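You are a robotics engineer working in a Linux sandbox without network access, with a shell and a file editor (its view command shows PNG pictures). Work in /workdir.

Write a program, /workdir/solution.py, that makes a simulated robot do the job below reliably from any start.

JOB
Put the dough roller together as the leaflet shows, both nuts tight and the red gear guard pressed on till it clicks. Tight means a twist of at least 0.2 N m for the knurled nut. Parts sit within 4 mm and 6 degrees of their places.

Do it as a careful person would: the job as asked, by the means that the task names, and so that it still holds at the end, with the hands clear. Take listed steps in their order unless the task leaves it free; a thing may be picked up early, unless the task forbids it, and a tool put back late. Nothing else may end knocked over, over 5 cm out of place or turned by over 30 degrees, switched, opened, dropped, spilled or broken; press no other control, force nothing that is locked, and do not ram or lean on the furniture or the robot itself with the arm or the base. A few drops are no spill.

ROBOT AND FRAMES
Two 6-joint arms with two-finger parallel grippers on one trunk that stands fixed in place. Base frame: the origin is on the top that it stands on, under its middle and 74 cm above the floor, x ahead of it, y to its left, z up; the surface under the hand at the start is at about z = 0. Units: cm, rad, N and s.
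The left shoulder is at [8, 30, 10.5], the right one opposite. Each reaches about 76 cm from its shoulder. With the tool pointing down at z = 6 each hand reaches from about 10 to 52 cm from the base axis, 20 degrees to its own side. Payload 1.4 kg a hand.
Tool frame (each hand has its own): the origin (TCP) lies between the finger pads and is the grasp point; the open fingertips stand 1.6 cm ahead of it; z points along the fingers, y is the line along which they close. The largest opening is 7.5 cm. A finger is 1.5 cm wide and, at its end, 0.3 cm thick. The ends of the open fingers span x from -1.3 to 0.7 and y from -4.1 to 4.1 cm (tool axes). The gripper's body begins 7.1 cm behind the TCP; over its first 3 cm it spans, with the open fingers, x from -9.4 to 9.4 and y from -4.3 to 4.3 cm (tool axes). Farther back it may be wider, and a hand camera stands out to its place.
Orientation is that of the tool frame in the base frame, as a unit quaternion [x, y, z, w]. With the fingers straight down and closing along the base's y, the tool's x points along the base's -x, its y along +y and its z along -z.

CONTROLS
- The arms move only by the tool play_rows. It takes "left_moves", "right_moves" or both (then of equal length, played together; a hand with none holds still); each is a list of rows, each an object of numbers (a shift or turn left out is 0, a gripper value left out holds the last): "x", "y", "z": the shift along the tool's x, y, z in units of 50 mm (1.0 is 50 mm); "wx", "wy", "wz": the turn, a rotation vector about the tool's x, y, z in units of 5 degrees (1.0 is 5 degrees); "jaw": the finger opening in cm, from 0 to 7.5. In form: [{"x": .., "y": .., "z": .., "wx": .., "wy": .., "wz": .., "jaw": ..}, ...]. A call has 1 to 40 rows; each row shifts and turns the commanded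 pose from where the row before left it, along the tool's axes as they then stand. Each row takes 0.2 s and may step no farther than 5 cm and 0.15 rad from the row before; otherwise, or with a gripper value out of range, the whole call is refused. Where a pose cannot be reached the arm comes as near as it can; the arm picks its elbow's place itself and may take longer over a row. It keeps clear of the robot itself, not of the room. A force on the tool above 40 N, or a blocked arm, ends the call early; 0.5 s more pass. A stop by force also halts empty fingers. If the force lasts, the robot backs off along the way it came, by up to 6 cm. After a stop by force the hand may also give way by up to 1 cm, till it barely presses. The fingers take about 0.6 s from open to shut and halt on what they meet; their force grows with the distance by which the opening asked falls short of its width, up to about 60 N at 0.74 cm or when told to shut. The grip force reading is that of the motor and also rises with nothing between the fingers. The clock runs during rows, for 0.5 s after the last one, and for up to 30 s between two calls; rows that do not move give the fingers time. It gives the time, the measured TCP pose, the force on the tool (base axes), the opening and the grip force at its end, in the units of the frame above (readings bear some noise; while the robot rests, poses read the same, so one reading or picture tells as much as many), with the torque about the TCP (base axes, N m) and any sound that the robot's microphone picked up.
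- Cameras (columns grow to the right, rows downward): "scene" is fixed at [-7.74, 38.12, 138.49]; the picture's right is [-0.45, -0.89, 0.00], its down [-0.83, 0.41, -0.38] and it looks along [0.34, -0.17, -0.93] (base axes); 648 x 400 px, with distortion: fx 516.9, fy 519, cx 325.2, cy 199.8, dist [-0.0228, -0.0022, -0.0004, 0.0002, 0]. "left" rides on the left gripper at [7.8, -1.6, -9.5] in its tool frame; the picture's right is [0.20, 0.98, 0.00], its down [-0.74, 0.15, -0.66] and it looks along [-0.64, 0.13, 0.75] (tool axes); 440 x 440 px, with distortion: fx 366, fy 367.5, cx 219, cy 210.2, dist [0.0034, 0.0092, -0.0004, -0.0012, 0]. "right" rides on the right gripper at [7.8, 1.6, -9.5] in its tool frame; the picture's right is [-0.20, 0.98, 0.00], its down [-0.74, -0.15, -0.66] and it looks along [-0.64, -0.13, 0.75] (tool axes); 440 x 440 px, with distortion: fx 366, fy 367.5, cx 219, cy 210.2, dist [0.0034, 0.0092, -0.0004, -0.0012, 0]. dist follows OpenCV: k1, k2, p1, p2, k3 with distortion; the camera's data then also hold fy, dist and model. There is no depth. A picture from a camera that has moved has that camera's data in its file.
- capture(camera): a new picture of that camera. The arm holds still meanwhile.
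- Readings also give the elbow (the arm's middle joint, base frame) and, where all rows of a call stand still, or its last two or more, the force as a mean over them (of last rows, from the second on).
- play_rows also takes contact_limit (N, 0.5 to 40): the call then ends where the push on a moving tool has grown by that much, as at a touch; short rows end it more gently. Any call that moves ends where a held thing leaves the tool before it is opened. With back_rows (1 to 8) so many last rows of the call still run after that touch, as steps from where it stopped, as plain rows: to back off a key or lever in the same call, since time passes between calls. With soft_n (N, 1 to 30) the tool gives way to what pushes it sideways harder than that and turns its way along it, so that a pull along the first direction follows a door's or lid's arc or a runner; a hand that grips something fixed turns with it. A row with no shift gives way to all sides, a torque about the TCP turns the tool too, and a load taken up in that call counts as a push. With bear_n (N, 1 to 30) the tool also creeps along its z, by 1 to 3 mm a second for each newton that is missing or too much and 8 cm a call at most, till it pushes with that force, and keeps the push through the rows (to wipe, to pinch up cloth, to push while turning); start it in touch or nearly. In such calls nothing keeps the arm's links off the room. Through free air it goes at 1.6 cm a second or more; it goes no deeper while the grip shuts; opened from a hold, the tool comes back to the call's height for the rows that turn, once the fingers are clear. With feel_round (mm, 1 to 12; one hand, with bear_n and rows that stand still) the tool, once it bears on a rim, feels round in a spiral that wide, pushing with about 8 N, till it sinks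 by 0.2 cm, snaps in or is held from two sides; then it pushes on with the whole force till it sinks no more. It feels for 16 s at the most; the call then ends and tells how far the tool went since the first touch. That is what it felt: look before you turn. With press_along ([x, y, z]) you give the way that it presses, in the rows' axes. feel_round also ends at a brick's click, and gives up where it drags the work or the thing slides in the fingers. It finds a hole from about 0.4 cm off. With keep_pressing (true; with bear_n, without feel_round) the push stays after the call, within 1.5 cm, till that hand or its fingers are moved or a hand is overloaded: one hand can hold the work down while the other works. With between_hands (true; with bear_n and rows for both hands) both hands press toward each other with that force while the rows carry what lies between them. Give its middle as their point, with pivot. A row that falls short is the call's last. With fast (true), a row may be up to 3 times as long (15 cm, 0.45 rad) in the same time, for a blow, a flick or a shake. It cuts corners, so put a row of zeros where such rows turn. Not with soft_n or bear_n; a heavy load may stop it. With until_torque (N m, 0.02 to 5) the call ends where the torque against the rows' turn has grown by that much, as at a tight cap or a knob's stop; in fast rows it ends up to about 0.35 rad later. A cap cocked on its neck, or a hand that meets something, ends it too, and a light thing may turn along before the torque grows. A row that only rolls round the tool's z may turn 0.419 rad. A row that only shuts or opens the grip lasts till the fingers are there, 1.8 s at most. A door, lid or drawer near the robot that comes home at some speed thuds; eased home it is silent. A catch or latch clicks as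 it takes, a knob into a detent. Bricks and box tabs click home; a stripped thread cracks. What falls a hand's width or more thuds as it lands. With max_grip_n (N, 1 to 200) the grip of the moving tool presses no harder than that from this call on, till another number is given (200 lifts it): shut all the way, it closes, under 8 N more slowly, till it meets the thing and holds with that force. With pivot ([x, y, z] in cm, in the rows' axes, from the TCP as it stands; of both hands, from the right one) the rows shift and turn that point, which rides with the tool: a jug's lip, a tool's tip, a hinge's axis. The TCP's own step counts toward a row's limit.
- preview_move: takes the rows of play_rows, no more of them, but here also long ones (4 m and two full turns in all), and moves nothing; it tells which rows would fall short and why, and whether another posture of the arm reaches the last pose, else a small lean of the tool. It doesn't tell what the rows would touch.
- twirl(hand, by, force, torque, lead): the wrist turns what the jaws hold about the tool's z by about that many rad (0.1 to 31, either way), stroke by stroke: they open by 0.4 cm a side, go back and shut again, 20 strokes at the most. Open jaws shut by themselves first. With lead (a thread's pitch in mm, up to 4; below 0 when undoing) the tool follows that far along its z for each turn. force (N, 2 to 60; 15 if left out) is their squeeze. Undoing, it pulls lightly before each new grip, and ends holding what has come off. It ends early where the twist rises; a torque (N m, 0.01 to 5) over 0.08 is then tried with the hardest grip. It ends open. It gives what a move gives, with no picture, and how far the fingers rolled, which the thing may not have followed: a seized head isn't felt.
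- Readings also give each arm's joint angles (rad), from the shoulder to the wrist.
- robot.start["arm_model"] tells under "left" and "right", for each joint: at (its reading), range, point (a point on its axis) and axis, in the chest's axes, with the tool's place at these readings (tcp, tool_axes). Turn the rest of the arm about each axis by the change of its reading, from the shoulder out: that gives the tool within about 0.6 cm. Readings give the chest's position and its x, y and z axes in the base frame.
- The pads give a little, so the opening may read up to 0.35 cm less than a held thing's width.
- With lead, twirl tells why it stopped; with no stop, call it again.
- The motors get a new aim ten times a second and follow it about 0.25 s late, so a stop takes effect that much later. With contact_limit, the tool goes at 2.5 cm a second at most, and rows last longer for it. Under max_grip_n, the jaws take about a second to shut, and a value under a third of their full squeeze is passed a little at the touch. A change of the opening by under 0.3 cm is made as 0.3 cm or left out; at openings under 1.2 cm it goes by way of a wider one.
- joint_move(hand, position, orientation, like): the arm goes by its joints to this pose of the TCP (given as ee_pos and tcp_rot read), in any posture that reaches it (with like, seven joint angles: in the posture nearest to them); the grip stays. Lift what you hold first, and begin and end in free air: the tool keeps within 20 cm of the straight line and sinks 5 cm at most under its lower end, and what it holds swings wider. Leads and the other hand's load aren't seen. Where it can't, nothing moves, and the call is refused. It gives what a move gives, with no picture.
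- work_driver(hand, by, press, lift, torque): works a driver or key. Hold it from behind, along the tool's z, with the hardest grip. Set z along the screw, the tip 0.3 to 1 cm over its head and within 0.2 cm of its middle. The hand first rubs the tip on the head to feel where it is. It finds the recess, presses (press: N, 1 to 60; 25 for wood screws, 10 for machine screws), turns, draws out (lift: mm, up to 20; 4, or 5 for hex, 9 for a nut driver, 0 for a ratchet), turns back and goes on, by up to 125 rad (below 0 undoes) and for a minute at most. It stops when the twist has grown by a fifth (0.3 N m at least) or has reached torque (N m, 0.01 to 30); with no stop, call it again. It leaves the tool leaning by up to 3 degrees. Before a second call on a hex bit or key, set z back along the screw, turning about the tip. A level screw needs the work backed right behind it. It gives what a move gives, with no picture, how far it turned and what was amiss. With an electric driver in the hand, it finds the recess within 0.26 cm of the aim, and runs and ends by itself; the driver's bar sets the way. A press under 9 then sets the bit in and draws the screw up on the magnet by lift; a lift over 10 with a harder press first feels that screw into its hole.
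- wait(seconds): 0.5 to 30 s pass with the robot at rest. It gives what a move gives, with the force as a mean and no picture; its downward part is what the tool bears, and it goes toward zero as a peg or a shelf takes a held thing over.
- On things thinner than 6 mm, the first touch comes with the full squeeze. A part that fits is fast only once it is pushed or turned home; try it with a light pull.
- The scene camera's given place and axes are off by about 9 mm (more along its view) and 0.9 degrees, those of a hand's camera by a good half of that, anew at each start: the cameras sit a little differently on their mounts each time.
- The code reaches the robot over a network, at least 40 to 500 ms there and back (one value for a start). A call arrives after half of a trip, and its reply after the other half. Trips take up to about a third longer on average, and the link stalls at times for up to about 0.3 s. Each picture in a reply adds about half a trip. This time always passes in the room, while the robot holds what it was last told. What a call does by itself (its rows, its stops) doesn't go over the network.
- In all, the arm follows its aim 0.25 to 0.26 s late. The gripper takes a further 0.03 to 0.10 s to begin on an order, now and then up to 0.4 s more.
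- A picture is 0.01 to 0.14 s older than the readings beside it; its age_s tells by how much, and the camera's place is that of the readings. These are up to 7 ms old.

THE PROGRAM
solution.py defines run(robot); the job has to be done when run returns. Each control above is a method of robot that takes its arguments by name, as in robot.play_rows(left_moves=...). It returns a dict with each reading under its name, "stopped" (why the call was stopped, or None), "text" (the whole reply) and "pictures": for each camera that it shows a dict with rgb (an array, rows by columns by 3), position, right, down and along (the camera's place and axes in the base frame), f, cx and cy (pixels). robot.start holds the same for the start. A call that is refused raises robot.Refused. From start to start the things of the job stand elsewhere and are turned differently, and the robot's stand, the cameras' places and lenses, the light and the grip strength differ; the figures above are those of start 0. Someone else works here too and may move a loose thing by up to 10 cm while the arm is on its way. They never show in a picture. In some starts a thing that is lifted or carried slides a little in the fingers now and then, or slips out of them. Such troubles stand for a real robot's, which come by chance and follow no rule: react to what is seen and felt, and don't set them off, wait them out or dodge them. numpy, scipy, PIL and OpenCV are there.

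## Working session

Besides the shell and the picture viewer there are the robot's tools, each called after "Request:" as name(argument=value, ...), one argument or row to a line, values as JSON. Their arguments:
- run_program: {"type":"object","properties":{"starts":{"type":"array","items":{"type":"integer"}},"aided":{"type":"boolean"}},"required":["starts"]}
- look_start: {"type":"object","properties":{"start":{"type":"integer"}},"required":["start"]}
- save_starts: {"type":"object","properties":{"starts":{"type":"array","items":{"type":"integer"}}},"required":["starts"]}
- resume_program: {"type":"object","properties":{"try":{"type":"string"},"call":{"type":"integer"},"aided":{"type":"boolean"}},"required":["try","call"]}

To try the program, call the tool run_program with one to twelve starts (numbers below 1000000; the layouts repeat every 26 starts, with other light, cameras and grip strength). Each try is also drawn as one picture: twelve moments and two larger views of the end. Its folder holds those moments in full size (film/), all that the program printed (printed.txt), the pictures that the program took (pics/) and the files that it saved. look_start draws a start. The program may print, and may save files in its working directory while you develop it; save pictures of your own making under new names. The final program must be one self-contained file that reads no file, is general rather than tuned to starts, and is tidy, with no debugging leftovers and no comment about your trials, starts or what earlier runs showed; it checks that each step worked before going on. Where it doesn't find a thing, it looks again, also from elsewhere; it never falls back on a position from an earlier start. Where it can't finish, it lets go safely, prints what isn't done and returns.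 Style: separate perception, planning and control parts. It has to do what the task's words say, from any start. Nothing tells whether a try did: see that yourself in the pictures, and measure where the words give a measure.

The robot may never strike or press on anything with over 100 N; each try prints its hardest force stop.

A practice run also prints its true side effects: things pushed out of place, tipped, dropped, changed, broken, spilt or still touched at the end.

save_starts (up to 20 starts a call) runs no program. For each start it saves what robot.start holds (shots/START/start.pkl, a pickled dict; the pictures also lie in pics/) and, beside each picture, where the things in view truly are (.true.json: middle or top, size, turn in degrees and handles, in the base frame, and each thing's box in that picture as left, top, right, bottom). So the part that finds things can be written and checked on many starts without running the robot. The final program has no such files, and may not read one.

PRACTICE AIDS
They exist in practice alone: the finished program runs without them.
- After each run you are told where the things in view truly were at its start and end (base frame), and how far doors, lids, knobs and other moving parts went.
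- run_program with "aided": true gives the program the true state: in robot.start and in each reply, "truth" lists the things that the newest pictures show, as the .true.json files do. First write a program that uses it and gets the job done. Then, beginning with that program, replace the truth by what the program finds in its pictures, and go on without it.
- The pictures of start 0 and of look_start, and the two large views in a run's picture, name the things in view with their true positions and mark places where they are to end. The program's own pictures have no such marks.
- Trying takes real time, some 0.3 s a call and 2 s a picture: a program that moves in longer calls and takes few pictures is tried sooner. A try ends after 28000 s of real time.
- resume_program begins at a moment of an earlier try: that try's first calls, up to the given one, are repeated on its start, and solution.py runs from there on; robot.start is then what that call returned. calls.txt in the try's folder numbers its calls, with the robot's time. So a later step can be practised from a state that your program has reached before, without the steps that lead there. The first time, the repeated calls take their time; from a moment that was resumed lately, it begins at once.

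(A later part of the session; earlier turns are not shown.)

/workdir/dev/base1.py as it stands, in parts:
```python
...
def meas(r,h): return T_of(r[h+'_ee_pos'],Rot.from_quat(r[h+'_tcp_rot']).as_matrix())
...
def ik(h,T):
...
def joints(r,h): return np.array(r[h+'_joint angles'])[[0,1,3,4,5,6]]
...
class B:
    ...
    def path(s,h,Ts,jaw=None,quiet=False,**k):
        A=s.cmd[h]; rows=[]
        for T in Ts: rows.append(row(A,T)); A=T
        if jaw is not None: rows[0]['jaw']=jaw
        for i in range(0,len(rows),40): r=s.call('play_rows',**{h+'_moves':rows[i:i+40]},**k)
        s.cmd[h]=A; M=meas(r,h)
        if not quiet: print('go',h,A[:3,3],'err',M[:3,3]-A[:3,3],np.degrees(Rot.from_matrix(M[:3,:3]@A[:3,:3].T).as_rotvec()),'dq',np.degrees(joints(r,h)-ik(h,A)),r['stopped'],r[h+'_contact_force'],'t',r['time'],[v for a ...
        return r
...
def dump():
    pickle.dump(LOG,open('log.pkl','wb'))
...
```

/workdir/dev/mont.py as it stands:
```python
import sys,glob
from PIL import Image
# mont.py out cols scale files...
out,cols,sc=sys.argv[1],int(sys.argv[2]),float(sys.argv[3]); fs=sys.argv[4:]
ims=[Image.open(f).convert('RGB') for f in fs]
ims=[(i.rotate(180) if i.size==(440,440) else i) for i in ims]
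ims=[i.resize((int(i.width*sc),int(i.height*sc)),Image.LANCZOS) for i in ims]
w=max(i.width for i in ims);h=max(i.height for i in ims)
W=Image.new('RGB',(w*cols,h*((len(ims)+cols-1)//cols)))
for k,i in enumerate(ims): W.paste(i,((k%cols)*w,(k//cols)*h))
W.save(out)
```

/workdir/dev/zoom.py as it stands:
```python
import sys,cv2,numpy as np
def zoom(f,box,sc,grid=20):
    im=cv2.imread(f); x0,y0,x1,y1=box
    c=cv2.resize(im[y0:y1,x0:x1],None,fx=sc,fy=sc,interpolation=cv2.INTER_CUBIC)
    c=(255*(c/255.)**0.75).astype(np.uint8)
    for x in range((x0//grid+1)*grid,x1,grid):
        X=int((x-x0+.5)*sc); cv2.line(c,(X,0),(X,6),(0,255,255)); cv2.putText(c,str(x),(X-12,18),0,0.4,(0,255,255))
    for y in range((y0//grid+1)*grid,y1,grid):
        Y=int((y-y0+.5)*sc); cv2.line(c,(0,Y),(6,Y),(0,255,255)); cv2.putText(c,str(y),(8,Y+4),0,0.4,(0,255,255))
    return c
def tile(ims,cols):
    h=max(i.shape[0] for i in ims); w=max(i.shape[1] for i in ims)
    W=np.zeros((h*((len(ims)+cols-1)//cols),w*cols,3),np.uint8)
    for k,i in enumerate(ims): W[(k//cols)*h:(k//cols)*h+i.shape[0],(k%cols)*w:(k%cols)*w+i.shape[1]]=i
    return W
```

View /tmp/a.png

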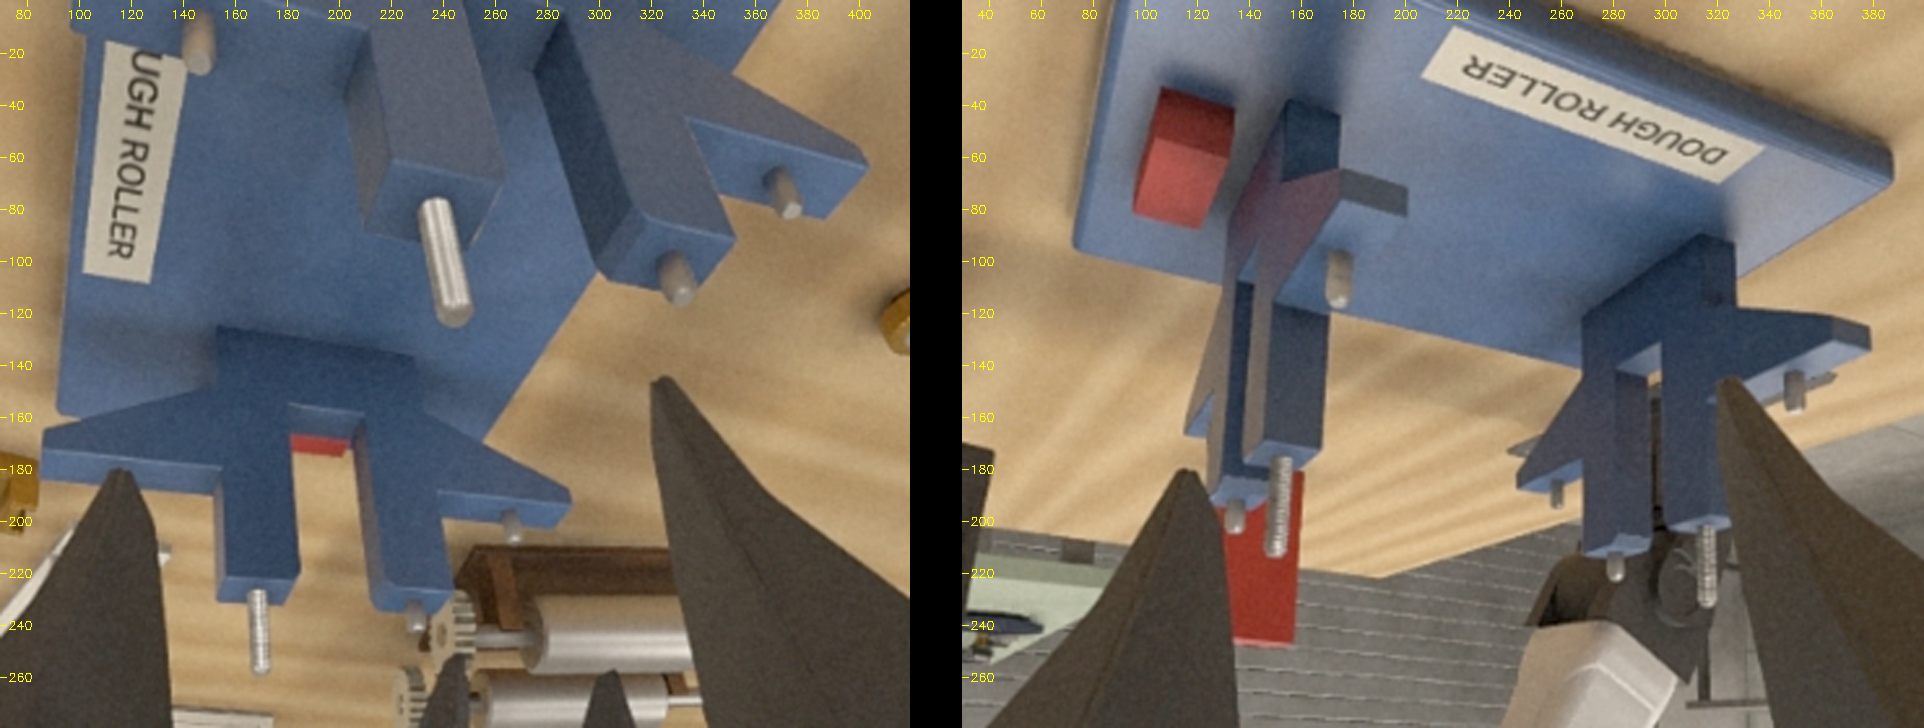

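```bash
mkdir -p /workdir/src; cd /workdir; cat > src/a_geometry.py <<'EOF'
"""Assembles the dough roller as its leaflet shows.

Lengths are in cm, angles in rad, forces in N. A pose is a 4 x 4 matrix.
"""
import itertools
from dataclasses import dataclass, field

import cv2
import numpy as np
from scipy.optimize import least_squares, linear_sum_assignment
from scipy.spatial.transform import Rotation

# ======================================================================================
# Geometry
# ======================================================================================

UP = np.array([0.0, 0.0, 1.0])
DEG = np.pi / 180


def rot_x(a):
    c, s = np.cos(a), np.sin(a)
    return np.array([[1, 0, 0], [0, c, -s], [0, s, c]])


def rot_y(a):
    c, s = np.cos(a), np.sin(a)
    return np.array([[c, 0, s], [0, 1, 0], [-s, 0, c]])


def rot_z(a):
    c, s = np.cos(a), np.sin(a)
    return np.array([[c, -s, 0], [s, c, 0], [0, 0, 1]])


def rot_of(vector):
    return cv2.Rodrigues(np.asarray(vector, float))[0]


def rotvec(R):
    return Rotation.from_matrix(R).as_rotvec()


def pose(position=(0, 0, 0), R=None):
    T = np.eye(4)
    T[:3, 3] = position
    if R is not None:
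        T[:3, :3] = R
    return T


def flat_pose(x, y, yaw, z=0.0):
    return pose((x, y, z), rot_z(yaw))


def inv(T):
    return pose(-T[:3, :3].T @ T[:3, 3], T[:3, :3].T)


def apply(T, points):
    return np.asarray(points, float) @ T[:3, :3].T + T[:3, 3]


def shifted(T, shift):
    return pose(T[:3, 3] + shift, T[:3, :3])


def nudged(T, step):
    """T moved by a shift and a rotation vector, both in its own axes."""
    return T @ pose(step[:3], rot_of(step[3:]))


def step_to(A, B):
    """The step that nudges A into B."""
    D = inv(A) @ B
    return np.r_[D[:3, 3], rotvec(D[:3, :3])]


def blend(A, B, t):
    return nudged(A, t * step_to(A, B))


def distance(A, B):
    step = step_to(A, B)
    return np.linalg.norm(step[:3]), np.linalg.norm(step[3:])


def yaw_of(T):
    return np.arctan2(T[1, 0], T[0, 0])


def tilt_of(T):
    return np.arccos(np.clip(T[2, 2], -1, 1))


def wrapped(angle, period=2 * np.pi):
    return (angle + period / 2) % period - period / 2


def unit(v):
    return v / np.maximum(np.linalg.norm(v, axis=-1, keepdims=True), 1e-12)


def orthonormal(M):
    U, _, V = np.linalg.svd(M)
    return U @ V


class Solid:
    """A convex body between two rings of corners; a smooth one has no edges along its side."""

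    def __init__(self, low, high, paint, smooth=False):
        self.low, self.high = np.array(low, float), np.array(high, float)
        self.paint, self.smooth = paint, smooth
        self.corners = np.vstack([self.low, self.high])
        self.middle = self.corners.mean(0)
        self.radius = np.linalg.norm(self.corners - self.middle, axis=1).max()
        ahead_low, ahead_high = np.roll(self.low, -1, 0), np.roll(self.high, -1, 0)
        sides = np.cross(ahead_high - self.low, self.high - ahead_low)
        ends = [np.cross(ring, np.roll(ring, -1, 0)).sum(0) for ring in (self.low, self.high)]
        anchors = np.vstack([(self.low + ahead_high) / 2, self.low[:1], self.high[:1]])
        normals = unit(np.vstack([sides] + ends))
        self.normals = normals * np.sign(((anchors - self.middle) * normals).sum(1))[:, None]
        self.offsets = (self.corners @ self.normals.T).max(0)

    def depth(self, points):
        """How far the points lie outside (below 0: inside)."""
        return (points @ self.normals.T - self.offsets).max(-1)

    def entry(self, eye, rays):
        """The multiple of each ray at which it enters, or infinity."""
        gap = self.offsets - self.normals @ eye
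        rate = rays @ self.normals.T
        rate = np.where(np.abs(rate) < 1e-12, 1e-12, rate)
        t = gap / rate
        enter = np.where(rate < 0, t, -np.inf).max(1)
        leave = np.where(rate > 0, t, np.inf).min(1)
        return np.where((enter < leave) & (leave > 0), enter, np.inf)

    def moved(self, T):
        return Solid(apply(T, self.low), apply(T, self.high), self.paint, self.smooth)


def ring(outline, axis, at):
    return np.insert(np.array(outline, float), axis, at, axis=1)


def prism(outline, axis, start, end, paint):
    return Solid(ring(outline, axis, start), ring(outline, axis, end), paint)


def box(xs, ys, zs, paint):
    return prism([(xs[0], ys[0]), (xs[1], ys[0]), (xs[1], ys[1]), (xs[0], ys[1])], 2, *zs, paint)


def circle(centre, radius, sides=24):
    a = np.arange(sides) * 2 * np.pi / sides
    return np.array(centre) + radius * np.c_[np.cos(a), np.sin(a)]


def rod(centre, radius, axis, start, end, paint, end_radius=None, sides=24):
    return Solid(ring(circle(centre, radius, sides), axis, start),
                 ring(circle(centre, end_radius or radius, sides), axis, end), paint, smooth=True)


class Shape:
    """A rigid body made of convex solids, with points spread along the edges that a picture shows."""

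    def __init__(self, solids, marks=(), spacing=0.15, like=None):
        self.solids = solids
        self.corners = np.vstack([s.corners for s in solids])
        self.low, self.high = self.corners.min(0), self.corners.max(0)
        self.middle = (self.low + self.high) / 2
        self.radius = np.linalg.norm(self.corners - self.middle, axis=1).max()
        starts, ends, sides, drawn = [], [], [], []
        for s in solids:
            count = len(s.low)
            starts += [s.low, s.high, s.low]
            ends += [np.roll(s.low, -1, 0), np.roll(s.high, -1, 0), s.high]
            beside = np.stack([np.roll(s.normals[:count], 1, 0), s.normals[:count]], 1)
            sides += [np.zeros((2 * count, 2, 3)), beside * s.smooth]
            drawn += [False] * (3 * count)
        for outline in marks:
            starts.append(outline)
            ends.append(np.roll(outline, -1, 0))
            sides.append(np.zeros((len(outline), 2, 3)))
            drawn += [True] * len(outline)
        starts, ends, sides = np.vstack(starts), np.vstack(ends), np.vstack(sides)
        spans = ends - starts
        if like is None:
            counts = np.maximum(1, np.round(np.linalg.norm(spans, axis=1) / spacing)).astype(int)
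            edge = np.repeat(np.arange(len(counts)), counts)
            share = np.concatenate([(np.arange(n) + 0.5) / n for n in counts])
            true = np.array(drawn)[edge] | self._on_edge(
                starts[edge] + share[:, None] * spans[edge], unit(spans[edge]), sides[edge].any((1, 2)))
            self.edge, self.share = edge[true], share[true]
        else:
            self.edge, self.share = like.edge, like.share
        self.points = starts[self.edge] + self.share[:, None] * spans[self.edge]
        self.tangents = unit(spans[self.edge])
        self.sides = sides[self.edge]
        self.smooth = self.sides.any((1, 2))

    def _on_edge(self, points, tangents, smooth):
        """False where an edge of one solid is buried in the body or lies in a flat face of it."""
        u = unit(np.cross(tangents, [0.31, 0.57, 0.76]))
        v = np.cross(tangents, u)
        inside = np.zeros(len(points), int)
        for a in np.arange(16) * np.pi / 8:
            inside += self.depth(points + 0.01 * (np.cos(a) * u + np.sin(a) * v)) < 0
        return (inside < 15) & (smooth | (inside != 8))

    def depth(self, points):
        return np.min([s.depth(points) for s in self.solids], 0)

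    def cast(self, eye, rays):
        """For each ray from the eye, the multiple at which it meets the body, and which solid it meets."""
        nearest, which = np.full(len(rays), np.inf), np.full(len(rays), -1)
        ways = unit(rays)
        for k, s in enumerate(self.solids):
            to = s.middle - eye
            near = np.flatnonzero(to @ to - (ways @ to) ** 2 < s.radius ** 2)
            if len(near):
                t = s.entry(eye, rays[near])
                closer = t < nearest[near]
                nearest[near[closer]], which[near[closer]] = t[closer], k
        return nearest, which

    def hides(self, eye, points, slack=0.0):
        rays = points - eye
        return self.cast(eye, rays)[0] < 1 - slack / np.linalg.norm(rays, axis=1)

    def seen_from(self, eye):
        """The indices of the edge points that the body itself leaves in view."""
        facing = np.einsum('nij,nj->ni', self.sides, self.points - eye)
        index = np.flatnonzero(~self.smooth | (facing[:, 0] * facing[:, 1] < 0))
        return index[~self.hides(eye, self.points[index], 0.05)]
EOF
cat > dev/fit0.py <<'EOF'
import sys,pickle,glob,json
sys.path.insert(0,'/workdir/dev'); sys.path.insert(0,'/workdir/src')
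from a_geometry import *
from zoom import tile
np.set_printoptions(precision=3,suppress=True,linewidth=200)
class Pic:
    def __init__(s,p):
        s.rgb=p['rgb']; s.f=np.array([p['f'],p.get('fy',p['f'])]); s.c=np.array([p['cx'],p['cy']]); s.dist=np.array(p.get('dist',[0]*5),float)
        s.T=pose(p['position'],orthonormal(np.c_[p['right'],p['down'],p['along']]))
        im=cv2.GaussianBlur(s.rgb.astype(np.float32),(0,0),0.8); s.im=im
        s.gx=cv2.Scharr(im,-1,1,0)/32; s.gy=cv2.Scharr(im,-1,0,1)/32
        s.mask=np.zeros(im.shape[:2],bool)
    def px(s,P):
        x,y=P[:,0]/P[:,2],P[:,1]/P[:,2]; r=x*x+y*y; k1,k2,p1,p2,k3=s.dist; g=1+r*(k1+r*(k2+r*k3))
        return np.c_[x*g+2*p1*x*y+p2*(r+2*x*x),y*g+p1*(r+2*y*y)+2*p2*x*y]*s.f+s.c
    def ray(s,uv):
        n=cv2.undistortPoints(np.array(uv,float).reshape(-1,1,2),np.array([[s.f[0],0,s.c[0]],[0,s.f[1],s.c[1]],[0,0,1]]),s.dist).reshape(-1,2)
        return np.c_[n,np.ones(len(n))]
def samp(im,uv): return cv2.remap(im,uv[...,0].astype(np.float32),uv[...,1].astype(np.float32),cv2.INTER_LINEAR,borderMode=cv2.BORDER_REPLICATE)
def visible(pic,sh,T):
    i=sh.seen_from(inv(T)[:3,3]); P=apply(T,sh.points[i]); ok=P[:,2]>2; i=i[ok];P=P[ok]; uv=pic.px(P); H,W=pic.mask.shape
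    ok=(uv[:,0]>3)&(uv[:,0]<W-4)&(uv[:,1]>3)&(uv[:,1]<H-4); i=i[ok]; uv=uv[ok]
    return i[~pic.mask[uv[:,1].astype(int),uv[:,0].astype(int)]]
def measure(pic,sh,T,i,sig):
    P=apply(T,sh.points[i]); uv=pic.px(P); t=unit(pic.px(P+0.01*sh.tangents[i]@T[:3,:3].T)-uv); n=np.c_[-t[:,1],t[:,0]]
    R=max(2.5,2.5*sig); s=np.arange(-R,R+.01,0.5 if sig<3 else 1.0); q=uv[:,None]+s[None,:,None]*n[:,None]
    gx,gy=samp(pic.gx,q),samp(pic.gy,q); lum=samp(pic.im,q).mean(-1)
    gn=np.linalg.norm(gx*n[:,None,:1]+gy*n[:,None,1:],axis=-1); gt=np.linalg.norm(gx*t[:,None,:1]+gy*t[:,None,1:],axis=-1)
    a,b,c=gn[:,:-2],gn[:,1:-1],gn[:,2:]; peak=(b>a)&(b>=c)
    pos=s[1:-1]+(s[1]-s[0])*np.where(peak,(a-c)/np.minimum(2*(a-2*b+c),-1e-6),0)
    e=np.maximum(0,b-2*gt[:,1:-1])/(1.5+0.03*lum[:,1:-1]); w=peak*e*e/(1+e*e)*np.exp(-0.5*(pos/sig)**2)
    w*=samp(pic.mask.astype(np.float32),q)[:,1:-1]<0.01
    tot=w.sum(1); d=(w*pos).sum(1)/(tot+1e-9)
    return uv,n,d,tot/(tot+0.15)
def jac(pic,sh,T,i,n):
    P=apply(T,sh.points[i]); a=n*pic.f/P[:,2:]; g=np.c_[a,-(a*P[:,:2]).sum(1)/P[:,2]]@T[:3,:3]
    return np.c_[g,np.cross(sh.points[i],g)]
def fit(pic,sh,T,sigs=(8,6,4,3,2,1.5,1,1),prior=(2,2,2,.1,.1,.1),T0=None):
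    T0=T if T0 is None else T0; L=np.diag(1/np.array(prior)**2)
    for sig in sigs:
        i=visible(pic,sh,T)
        for _ in range(3):
            if len(i)<10: return T,0
            uv,n,d,w=measure(pic,sh,T,i,sig); J=jac(pic,sh,T,i,n); W=w/sig**2/10
            T=nudged(T,np.linalg.solve(J.T@(J*W[:,None])+L,J.T@(W*d)+L@step_to(T,T0)))
    return T,w.mean()
def coarse(pic,sh,T,R=45):
    i=visible(pic,sh,T); P=apply(T,sh.points[i]); uv=pic.px(P); t=unit(pic.px(P+0.01*sh.tangents[i]@T[:3,:3].T)-uv)
    k=np.round(np.arctan2(t[:,0],-t[:,1])/np.pi*8).astype(int)%8; S=0; H,W=pic.mask.shape
    for b in range(8):
        a=b*np.pi/8; gn=np.linalg.norm(pic.gx*np.cos(a)+pic.gy*np.sin(a),axis=-1); gt=np.linalg.norm(-pic.gx*np.sin(a)+pic.gy*np.cos(a),axis=-1)
        e=np.maximum(0,gn-1.5*gt)/(1.5+0.03*pic.im.mean(-1)); r=cv2.GaussianBlur((e*e/(1+e*e)*~pic.mask).astype(np.float32),(0,0),2.5)
        tm=np.zeros((H,W),np.float32); u=np.round(uv[k==b]).astype(int); np.add.at(tm,(u[:,1],u[:,0]),1)
        S=S+cv2.matchTemplate(cv2.copyMakeBorder(r,R,R,R,R,cv2.BORDER_CONSTANT),tm,cv2.TM_CCORR)
    y,x=np.unravel_index(S.argmax(),S.shape); c=uv.mean(0); a,b=unit(pic.ray([c,c+[x-R,y-R]]))
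    return pose(R=rot_of(np.cross(a,b)))@T
def finger_mask(pic):
    g=cv2.GaussianBlur(pic.rgb,(0,0),1.5).astype(float); m=((g.max(-1)<95)&(g.max(-1)-g.min(-1)<0.33*g.max(-1)+3)).astype(np.uint8)
    m=cv2.morphologyEx(m,cv2.MORPH_OPEN,np.ones((5,5))); n,l=cv2.connectedComponents(m); m=np.isin(l,[k for k in np.unique(l[-3]) if k]).astype(np.uint8)
    return cv2.dilate(m,np.ones((11,11)))>0
def draw(pic,items,sc=2,boxx=None,every=1):
    im=cv2.resize((255*(pic.rgb[...,::-1]/255.)**0.8).astype(np.uint8),None,fx=sc,fy=sc,interpolation=cv2.INTER_CUBIC)
    for sh,T in items:
        i=visible(pic,sh,T)[::every]
        if not len(i): continue
        uv,n,d,w=measure(pic,sh,T,i,1.0)
        for (u,v),ww in zip((uv+.5)*sc-.5,w): cv2.circle(im,(int(u*16),int(v*16)),14,(0,255,0) if ww>.4 else (0,0,255),-1,cv2.LINE_AA,4)
    if boxx is not None: x0,y0,x1,y1=[int(max(0,b)*sc) for b in boxx]; im=im[y0:y1,x0:x1]
    return im
def load(run):
    L=pickle.load(open(glob.glob(f'/workdir/runs/{run:03d}_*/log.pkl')[0],'rb')); out=[]; last=L[0][2]; prev=last
    for k,(n,a,r) in enumerate(L):
        if 'left_ee_pos' in r: prev=last; last=r
        if n=='capture':
            h=a['camera']; p=Pic(r['pictures'][h]); p.hand=h; p.read=last; p.prev=prev; p.truth=r.get('truth'); p.k=k; p.run=run
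            if h!='scene': p.mask=finger_mask(p)
            out.append(p)
    return out
def bundle(make,par,free,views,sigs,psig=0.5,prior=(2,2,2,.1,.1,.1)):
    """views: list of [pic,T]; refines the parameters and the poses together"""
    p0=dict(par)
    for sig in sigs:
        sh=make(par); dP=[(make({**par,k:par[k]+1e-4},sh).points-sh.points)/1e-4 for k in free]; dP=np.stack(dP,-1)
        vis=[visible(p,sh,T) for p,T in views]
        for _ in range(2):
            m=len(free); A=np.eye(m)/psig**2; b=np.array([p0[k]-par[k] for k in free])/psig**2; back=[]
            for (p,T),i in zip(views,vis):
                uv,n,d,w=measure(p,sh,T,i,sig); J=jac(p,sh,T,i,n); Jp=np.einsum('nk,nkm->nm',J[:,:3],dP[i]); W=w/sig**2/3
                H=J.T@(J*W[:,None])+np.diag(1/np.array(prior)**2); C=J.T@(Jp*W[:,None]); g=J.T@(W*d); Hi=np.linalg.inv(H)
                A+=Jp.T@(Jp*W[:,None])-C.T@Hi@C; b+=Jp.T@(W*d)-C.T@Hi@g; back.append((Hi,C,g,w.mean()))
            x=np.linalg.solve(A,b)
            for k,v in zip(free,x): par[k]+=v
            for v,(Hi,C,g,_) in zip(views,back): v[1]=nudged(v[1],Hi@(g-C@x))
            sh=make(par,sh)
    sd=np.sqrt(np.diag(np.linalg.inv(A)))
    print(' '.join(f'{k}={par[k]:.3f}({s:.3f})' for k,s in zip(free,sd))); print('support',np.array([b[3] for b in back]).round(2))
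    return par
EOF
cat > dev/m_frame.py <<'EOF'
from fit0 import *
def frame(p,like=None):
    g=type('P',(),p); S=[box((g.x0,g.x0+22.5),(g.y0,g.y1),(0,g.zb),'blue'),box((g.rx0,g.rx1),(-g.ry,g.ry),(g.zb,g.rz),'red')]
    for s in (-1,1):
        xs=(s*g.xu-g.t,s*g.xu+g.t)
        S+=[box(xs,(-g.w,g.w),(g.zb,g.zs),'blue'),box(xs,(-g.w,-g.s),(g.zs,g.zt),'blue'),box(xs,(g.s,g.w),(g.zs,g.zt),'blue'),
            prism([(-g.w,g.f0),(-g.w,g.fz),(-g.fy,g.fz),(-g.fy,g.f1)],0,*xs,'blue'),prism([(g.w,g.b0),(g.w,g.bz),(g.by,g.bz),(g.by,g.b1)],0,*xs,'blue'),
            rod((s*g.xu,-g.sy),g.sr,2,g.zt,g.sz,'steel',sides=12),rod((s*g.xu,g.py),g.pr,2,g.zt,g.pz,'steel',sides=12),
            rod((s*g.xu,-g.fpy),g.qr,2,g.fz,g.fpz,'steel',sides=12),rod((s*g.xu,g.bpy),g.qr,2,g.bz,g.bpz,'steel',sides=12)]
    return Shape(S,[ring([(g.lx0,g.ly0),(g.lx1,g.ly0),(g.lx1,g.ly1),(g.lx0,g.ly1)],2,g.zb)],0.25,like)
PF=dict(x0=-10,y0=-8,y1=8,zb=1.4,rx0=8.8,rx1=10.8,ry=2.2,rz=3,xu=6.8,t=0.8,w=3.6,s=1.3,zs=4,zt=11,f0=3.8,fz=6.2,fy=9.2,f1=5.5,b0=5,bz=8.4,by=8.4,b1=7.8,sy=2.5,sr=.3,sz=13.8,py=2.5,pr=.3,pz=11.9,fpy=6.6,qr=.3,fpz=7.4,bpy=6,bpz=9.6,lx0=-4.5,lx1=4.5,ly0=-7.3,ly1=-5)
if __name__=='__main__':
    pics=[p for p in load(6) if p.hand!='scene']+load(7)[:9]
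    F=flat_pose(27.2,17.2,6*DEG)@pose((-1.25,0.4,0)); sh=frame(PF); V=[]
    for p in pics:
        T=coarse(p,sh,inv(p.T)@F); T,s=fit(p,sh,T,sigs=(10,8,6,5)); V.append([p,T])
    cv2.imwrite('/tmp/a.png',tile([draw(p,[(sh,T)],2,(0,0,440,330)) for p,T in (V[0],V[8],V[5],V[13])],2))
EOF
cd dev; time python3 m_frame.py
```

```text
real	0m11.974s
user	0m10.923s
sys	0m0.991s
```

View /tmp/a.png

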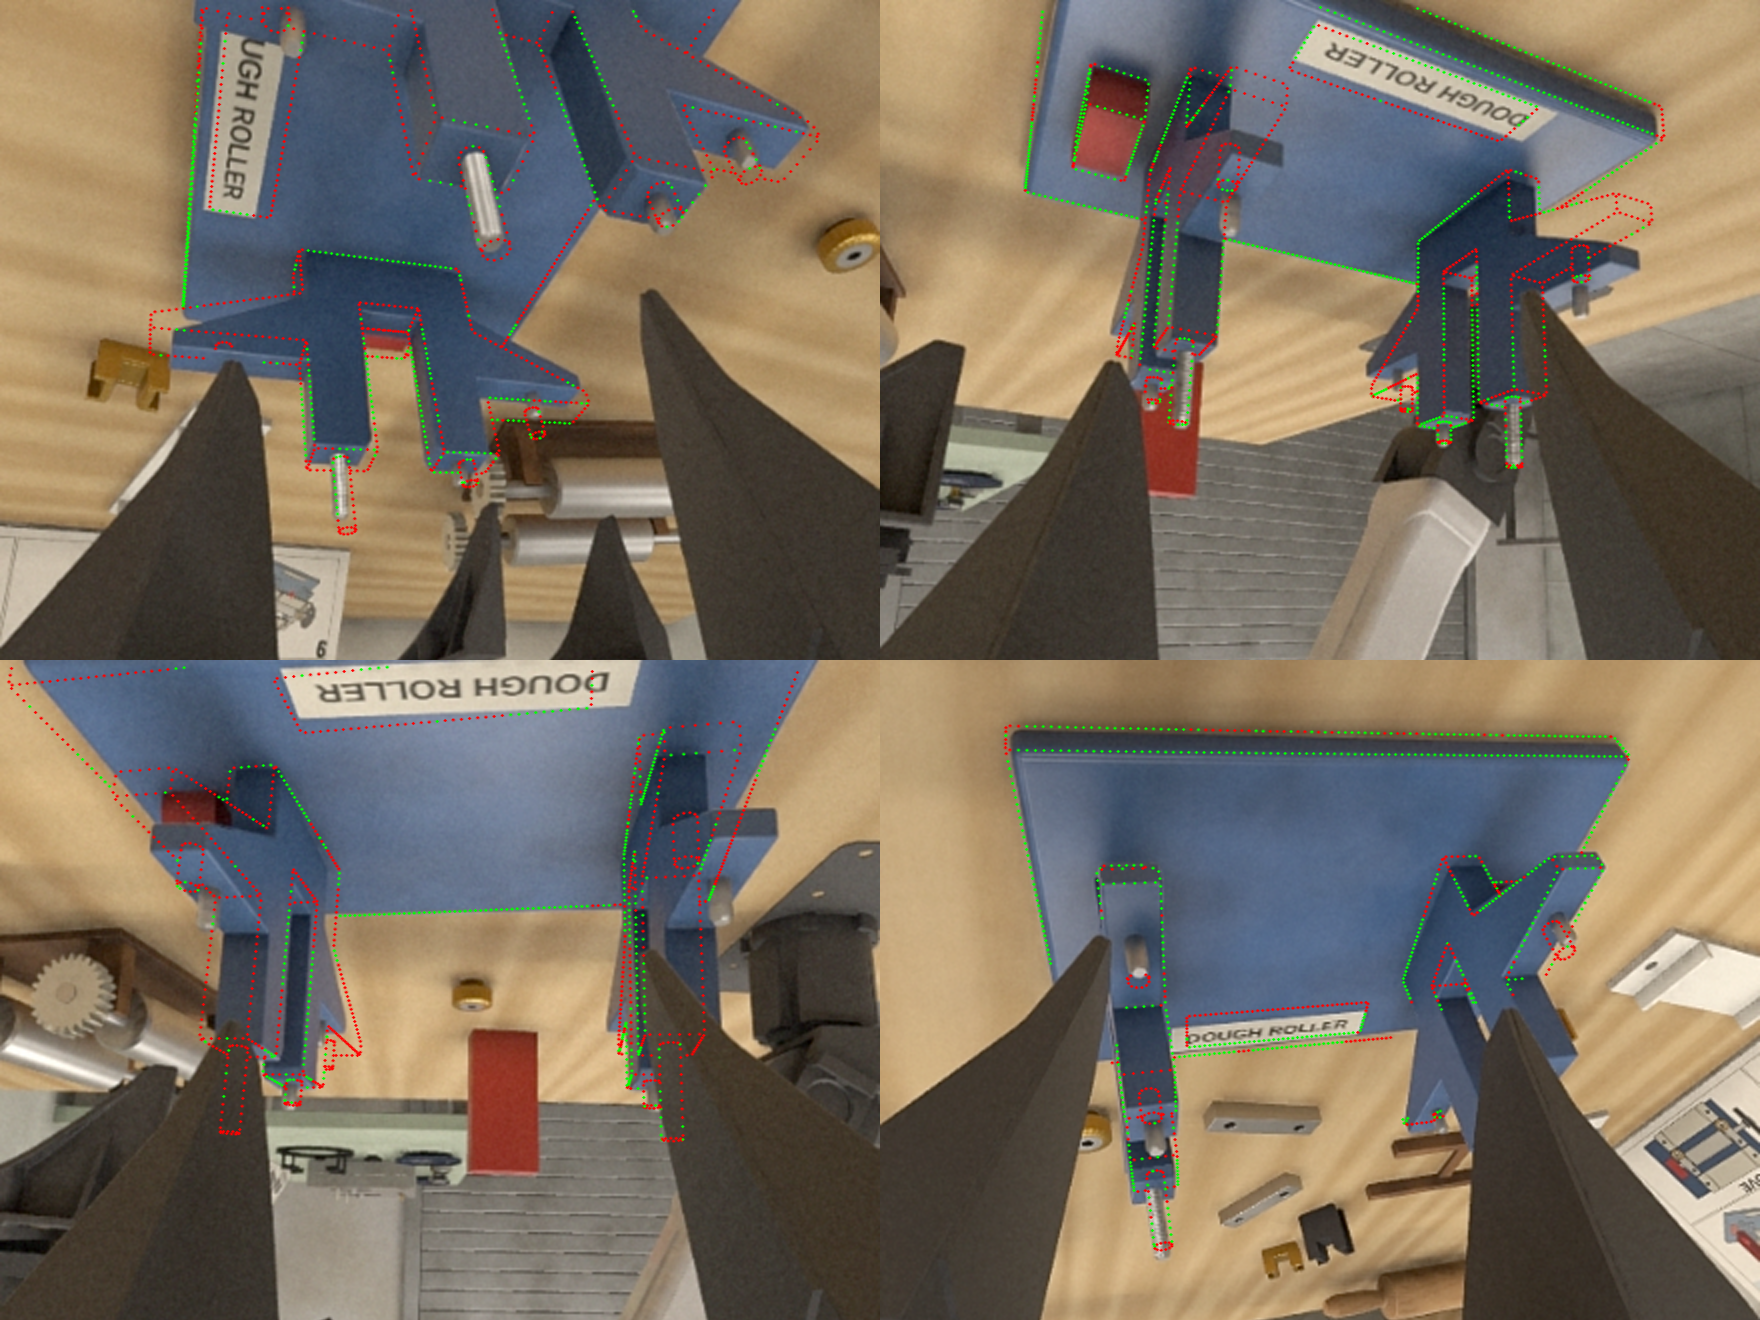

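```bash
cd /workdir/dev; python3 - <<'EOF'
import re
s=open('fit0.py').read()
s=s.replace("""            out.append(p)
    return out""","""            out.append(p)
    for h in ('left','right'):
        ps=[p for p in out if p.hand==h and p.read[h+'_opening']>7.3]
        if len(ps)>4:
            m=(np.percentile([p.im.max(-1) for p in ps],75,axis=0)<112).astype(np.uint8); m=cv2.morphologyEx(m,cv2.MORPH_OPEN,np.ones((3,3)))
            n,l=cv2.connectedComponents(m); m=cv2.dilate((l==l[-3,220]).astype(np.uint8),np.ones((9,9)))>0
            for p in ps: p.mask=m
    return out""")
open('fit0.py','w').write(s)
EOF
cat > m_frame.py <<'EOF'
from fit0 import *
def frame(p,like=None):
    g=type('P',(),p); o=lambda x0,x1,y,c:[(x0+c,-y),(x1-c,-y),(x1,c-y),(x1,y-c),(x1-c,y),(x0+c,y),(x0,y-c),(x0,c-y)]
    S=[box((g.x0,g.x1),(-g.y1,g.y1),(0,g.zb),'blue'),box((g.rx0,g.rx1),(-g.ry,g.ry),(g.zb,g.rz),'red')]
    for s in (-1,1):
        xs=(s*g.xu-g.t,s*g.xu+g.t)
        S+=[box(xs,(-g.w,g.w),(g.zb,g.zs),'blue'),box(xs,(-g.w,-g.s),(g.zs,g.zt),'blue'),box(xs,(g.s,g.w),(g.zs,g.zt),'blue'),
            prism([(-g.w,g.f0),(-g.w,g.fz),(-g.fy,g.fz),(-g.fy,g.f1)],0,*xs,'blue'),prism([(g.w,g.f0),(g.w,g.bz),(g.by,g.bz),(g.by,g.f1)],0,*xs,'blue'),
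            rod((s*g.xu,-g.sy),g.sr,2,g.zt,g.sz,'steel',sides=12),rod((s*g.xu,g.py),g.pr,2,g.zt,g.pz,'steel',sides=12),
            rod((s*g.xu,-g.fpy),g.qr,2,g.fz,g.fpz,'steel',sides=12),rod((s*g.xu,g.bpy),g.qr,2,g.bz,g.bpz,'steel',sides=12)]
    return Shape(S,[ring([(g.lx0,g.ly0),(g.lx1,g.ly0),(g.lx1,g.ly1),(g.lx0,g.ly1)],2,g.zb)],0.25,like)
PF=dict(x0=-10,x1=12.5,y1=8,zb=1.4,rx0=8.8,rx1=10.8,ry=2.2,rz=3,xu=6.8,t=0.8,w=3.6,s=1.3,zs=4.4,zt=11,f0=4.4,fz=7.4,fy=8.8,f1=6.8,bz=7.4,by=8.8,sy=2.5,sr=.3,sz=13.8,py=2.5,pr=.3,pz=11.9,fpy=6.3,qr=.3,fpz=8.6,bpy=6.3,bpz=8.6,lx0=-5,lx1=5,ly0=-7.3,ly1=-5.2)
if __name__=='__main__':
    pics=[p for p in load(6) if p.hand!='scene']+load(7)[:9]
    F=flat_pose(27.2,17.2,6*DEG)@pose((-1.25,0,0)); sh=frame(PF); V=[]
    for p in pics:
        T=coarse(p,sh,inv(p.T)@F); T,s=fit(p,sh,T,sigs=(10,8,6,5)); V.append([p,T])
    free=[k for k in PF if k not in ('by','fy')]
    bundle(frame,PF,free,V,(6,5,4,3,3,2,2,1.5))
    sh=frame(PF)
    for v in V:
        T=coarse(v[0],sh,inv(v[0].T)@F); T,s=fit(v[0],sh,T); T2,s2=fit(v[0],sh,v[1],sigs=(2,1,1))
        v[1]=T if s>s2 else T2
    bundle(frame,PF,free,V,(2,1.5,1,1,.8)); sh=frame(PF)
    pickle.dump((PF,[T for p,T in V]),open('/tmp/frame.pkl','wb'))
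    cv2.imwrite('/tmp/a.png',tile([draw(p,[(sh,T)],2,(0,0,440,300)) for p,T in (V[0],V[8],V[5],V[13])],2))
EOF
time python3 m_frame.py
```

```text
x0=-9.891(0.016) x1=12.416(0.021) y1=8.433(0.011) zb=1.271(0.022) rx0=9.020(0.021) rx1=11.064(0.025) ry=2.233(0.025) rz=2.713(0.042) xu=7.120(0.009) t=0.773(0.003) w=3.585(0.008) s=1.333(0.007) zs=4.403(0.032) zt=11.093(0.029) f0=3.971(0.035) fz=7.291(0.028) f1=6.559(0.030) bz=7.312(0.028) sy=2.513(0.010) sr=0.244(0.005) sz=13.748(0.036) py=2.514(0.016) pr=0.253(0.009) pz=12.133(0.037) fpy=6.628(0.014) qr=0.251(0.006) fpz=8.494(0.035) bpy=6.618(0.018) bpz=8.536(0.038) lx0=-5.019(0.022) lx1=5.054(0.022) ly0=-8.028(0.014) ly1=-5.977(0.012)
support [0.69 0.7  0.7  0.71 0.72 0.72 0.74 0.71 0.71 0.74 0.74 0.74 0.71 0.76 0.74 0.67 0.7  0.7  0.74 0.7 ]
x0=-9.919(0.009) x1=12.419(0.011) y1=8.440(0.006) zb=1.138(0.013) rx0=9.015(0.012) rx1=11.041(0.014) ry=2.206(0.015) rz=2.601(0.024) xu=7.121(0.005) t=0.773(0.002) w=3.583(0.004) s=1.330(0.004) zs=4.237(0.017) zt=10.954(0.016) f0=3.820(0.019) fz=7.137(0.015) f1=6.405(0.017) bz=7.165(0.016) sy=2.521(0.006) sr=0.261(0.003) sz=13.599(0.020) py=2.511(0.009) pr=0.250(0.005) pz=11.988(0.021) fpy=6.630(0.008) qr=0.247(0.004) fpz=8.351(0.020) bpy=6.616(0.010) bpz=8.395(0.021) lx0=-5.013(0.012) lx1=5.054(0.012) ly0=-8.008(0.007) ly1=-5.978(0.006)
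support [0.66 0.65 0.64 0.68 0.67 0.69 0.72 0.67 0.67 0.69 0.68 0.68 0.66 0.7  0.69 0.63 0.66 0.68 0.68 0.65]
real	0m26.315s
user	0m29.955s
sys	0m0.803s
```

View /tmp/a.png

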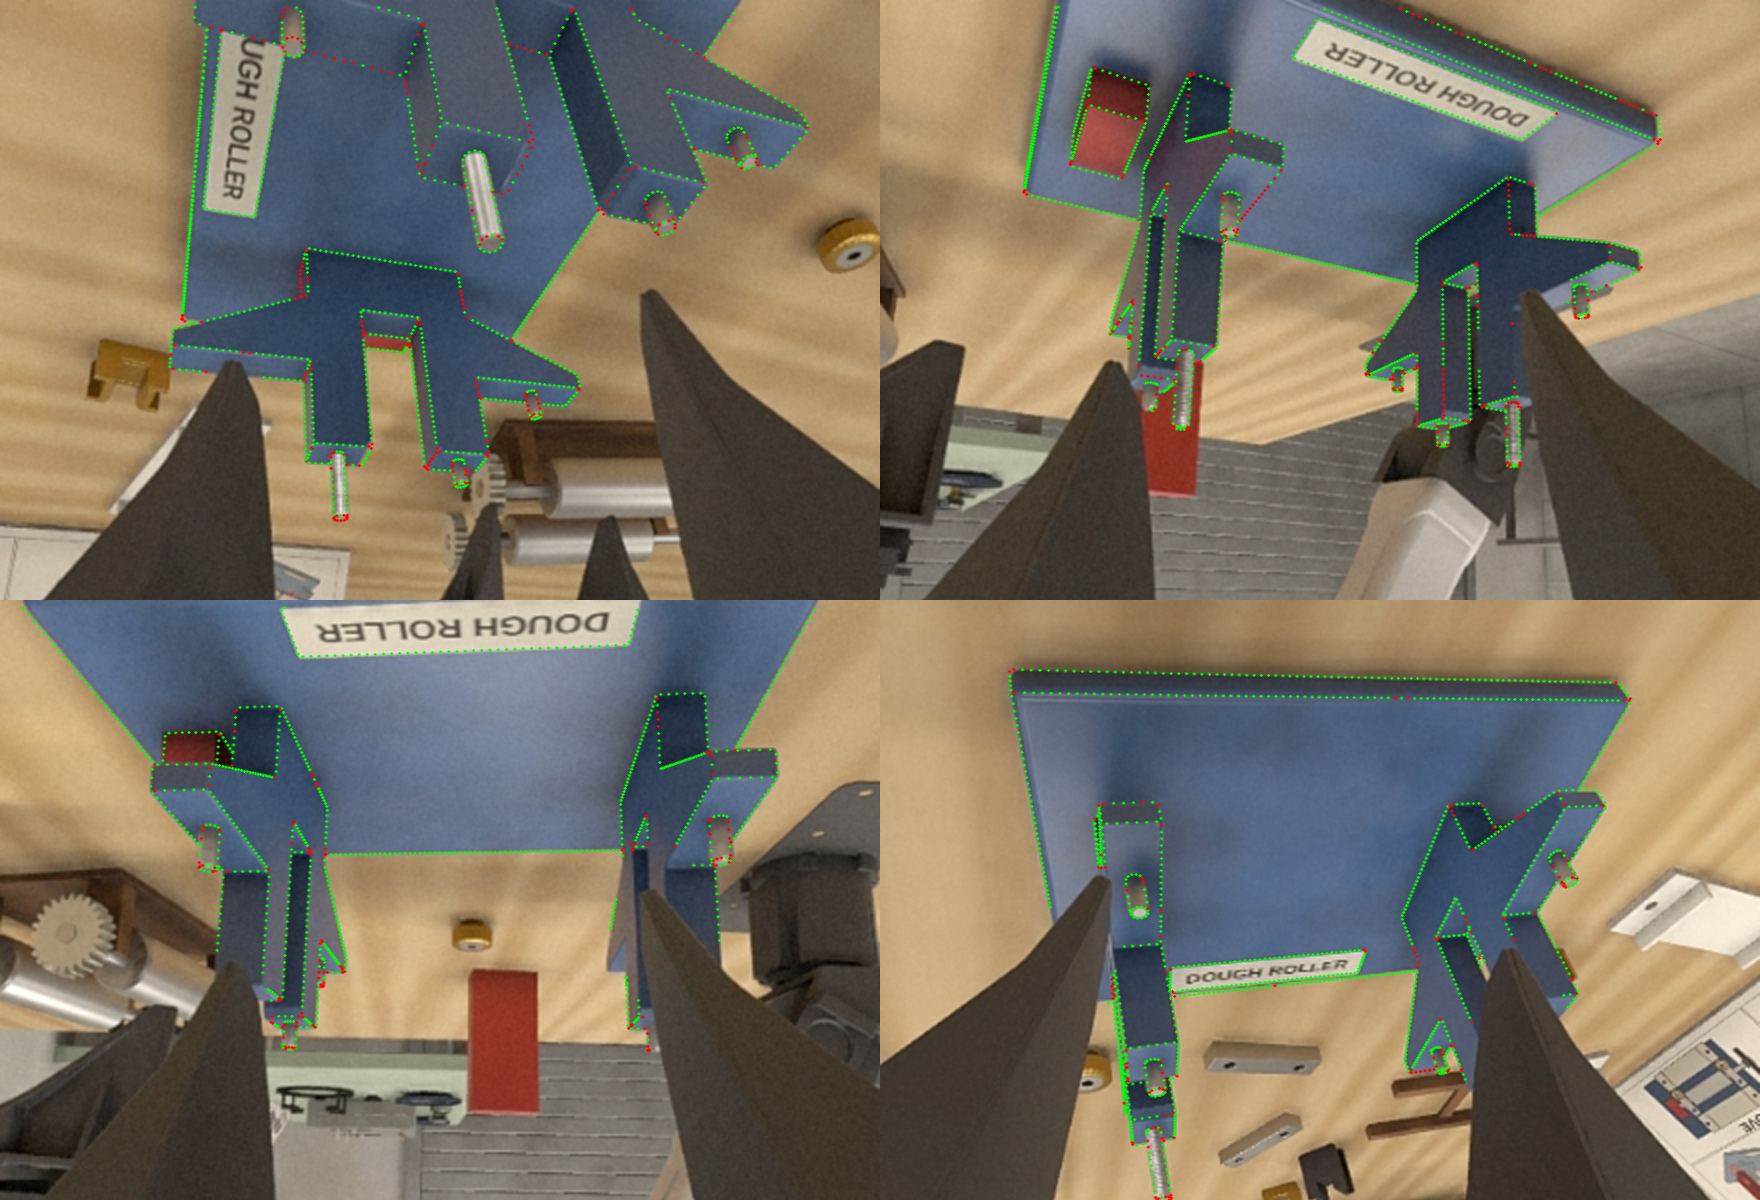

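```bash
cd /workdir/dev
python3 - <<'EOF'
from fit0 import *
import collections
S=collections.defaultdict(set)
for s in range(40):
    for t in json.load(open(f'../shots/{s}/pics/000_scene.true.json'))['things']: S[t['name']].add(tuple(t['size']))
print(dict(S))
import base1
PF,Ts=pickle.load(open('/tmp/frame.pkl','rb'))
pics=[p for p in load(6) if p.hand!='scene']+load(7)[:9]
F=flat_pose(27.2,17.2,6*DEG)@pose((-1.25,0,0.2))
np.set_printoptions(precision=2)
for p,T in zip(pics,Ts):
    C=F@inv(T); M=base1.meas(p.read,p.hand); m=inv(M)@p.T; Tt=C@inv(m)
    print(p.hand[0],np.degrees(base1.joints(p.read,p.hand)).round(0),'dp',Tt[:3,3]-M[:3,3],'drot tool',np.degrees(step_to(M,Tt)[3:]),'dq',np.degrees(base1.ik(p.hand,Tt)-base1.ik(p.hand,M)), 'mount',m[:3,3])
EOF
```

```text
{'roller frame': {(22.5, 17.6, 13.8)}, 'short bearing': {(2.4, 3.6, 2.4)}, 'tall bearing': {(2.4, 3.6, 4.2)}, 'bearing cap': {(1.8, 7.6, 1.2)}, 'plain roll': {(19.1, 4.1, 4.1)}, 'handwheel roll': {(23.6, 8.0, 8.0)}, 'feed plate': {(16.0, 5.0, 1.8)}, 'knurled nut': {(2.7, 2.7, 1.7)}, 'gear guard': {(2.5, 5.6, 11.9)}, 'roll rest': {(17.0, 12.0, 4.8)}, 'plate rest': {(9.0, 14.4, 1.2)}, 'rolling pin': {(42.0, 5.5, 5.5)}, 'leaflet': {(42.0, 19.3, 26.5)}}
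r [72. 35. 44. 84. 99. 37.] dp [-0.35  0.03 -0.03] drot tool [-0.09 -0.6  -2.32] dq [ 0.77 -0.79  1.43 -1.08  0.51 -1.66] mount [ 7.74  1.6  -9.47]
r [57. 29. 57. 74. 74. 72.] dp [-0.26  0.05  0.07] drot tool [-0.27 -0.52 -2.36] dq [ 0.56 -0.32  0.14 -0.4   0.6  -1.69] mount [ 7.83  1.66 -9.5 ]
r [ 37. -13. 147. -10.  43.  65.] dp [-0.2  -0.37 -0.1 ] drot tool [-0.29 -0.44 -2.77] dq [-0.2  -1.3   1.   -0.25  0.1  -2.45] mount [ 7.78  1.64 -9.45]
r [68. 31. 51. 80. 92. -4.] dp [-0.12 -0.06 -0.07] drot tool [ 0.44 -0.43 -2.13] dq [ 0.52 -1.1   1.99 -1.33  0.57 -1.66] mount [ 7.74  1.65 -9.48]
r [48. 35. 52. 79. 60. 54.] dp [-0.04 -0.11 -0.01] drot tool [-0.25 -0.9  -2.5 ] dq [ 0.23 -0.99  1.29 -1.28  0.63 -1.82] mount [ 7.84  1.69 -9.43]
r [ 53.   6.  99.  44.  68. -42.] dp [ 0.17 -0.33  0.01] drot tool [ 0.29  0.22 -2.47] dq [-0.17 -0.68  0.76 -0.06  0.27 -2.62] mount [ 7.76  1.63 -9.45]
r [ 32.  23. 100.  37.  27.  63.] dp [-0.03 -0.4   0.01] drot tool [-0.37 -0.63 -2.8 ] dq [-0.39 -0.92  0.86 -0.58  0.25 -2.4 ] mount [ 7.75  1.64 -9.42]
r [ 78.  31.  55.  79. 110. -81.] dp [-0.12  0.2   0.12] drot tool [-0.05  0.6  -2.11] dq [ 0.44  0.39 -0.58  0.5   0.7  -1.6 ] mount [ 7.79  1.58 -9.44]
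r [ 39.  32.  57.  83.  53. -90.] dp [ 0.26  0.05 -0.09] drot tool [-0.09  0.51 -2.53] dq [ 0.01  0.17 -0.14  0.06  0.51 -2.58] mount [ 7.8   1.62 -9.39]
r [ 58.  29.  56.  78.  77. -89.] dp [0.19 0.07 0.08] drot tool [ 0.09  0.43 -2.33] dq [ 0.01 -0.11  0.13 -0.12  0.43 -2.3 ] mount [ 7.76  1.56 -9.46]
r [  70.   25.   63.   72.   98. -108.] dp [-0.01  0.24  0.06] drot tool [-0.22  0.54 -2.  ] dq [ 0.29  0.31 -0.35  0.11  0.68 -1.71] mount [ 7.74  1.58 -9.45]
l [-10. -19. 110.  83.  56. 114.] dp [ 0.12  0.03 -0.01] drot tool [-2.76 -2.33 -1.33] dq [ 0.52  3.4  -3.29  3.7   1.08 -0.37] mount [ 7.79 -1.59 -9.41]
l [  49.  -28.  111.   82.  109. -112.] dp [ 0.57  0.85 -0.01] drot tool [ 3.57 -0.4   2.38] dq [-2.82  2.02 -1.53  2.16  0.42 -4.06] mount [ 7.77 -1.54 -9.49]
l [  9. -48. 125.  79.  78. -75.] dp [-0.11  0.77 -0.27] drot tool [2.32 1.78 0.35] dq [-2.63  1.96 -0.57  1.82  0.21 -3.38] mount [ 7.72 -1.58 -9.43]
l [ 57. -37. 118.  84. 113. -60.] dp [0.69 1.35 0.38] drot tool [2.09 3.05 2.47] dq [-4.43  0.92 -0.78  1.56  0.65 -5.75] mount [ 7.69 -1.59 -9.48]
l [  70.  -39.  121.   82.  124. -102.] dp [0.86 1.04 0.1 ] drot tool [3.36 0.48 3.26] dq [-4.92  0.35 -0.29  0.47  0.13 -6.91] mount [ 7.74 -1.53 -9.46]
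l [-17. -33. 121.  84.  50.  70.] dp [-0.17 -0.08 -0.01] drot tool [-2.98 -0.16 -1.3 ] dq [ 1.1   2.01 -1.61  2.26  1.29  0.43] mount [ 7.82 -1.59 -9.42]
l [ 35. -27. 108.  82.  86.  69.] dp [-0.08  1.26 -0.13] drot tool [-4.54 -0.27  0.5 ] dq [-1.51  2.16 -1.97  4.    1.58 -2.18] mount [ 7.85 -1.7  -9.44]
l [  6. -23. 108.  84.  65.  72.] dp [-0.26  0.43 -0.03] drot tool [-3.69 -0.51 -0.46] dq [ 0.02  2.45 -2.45  3.65  1.67 -1.04] mount [ 7.88 -1.6  -9.41]
l [ 17. -19. 103.  83.  74.  95.] dp [-0.1   0.65 -0.1 ] drot tool [-3.69 -2.13 -0.31] dq [-0.36  2.93 -3.15  4.32  1.74 -1.11] mount [ 7.86 -1.6  -9.46]
```

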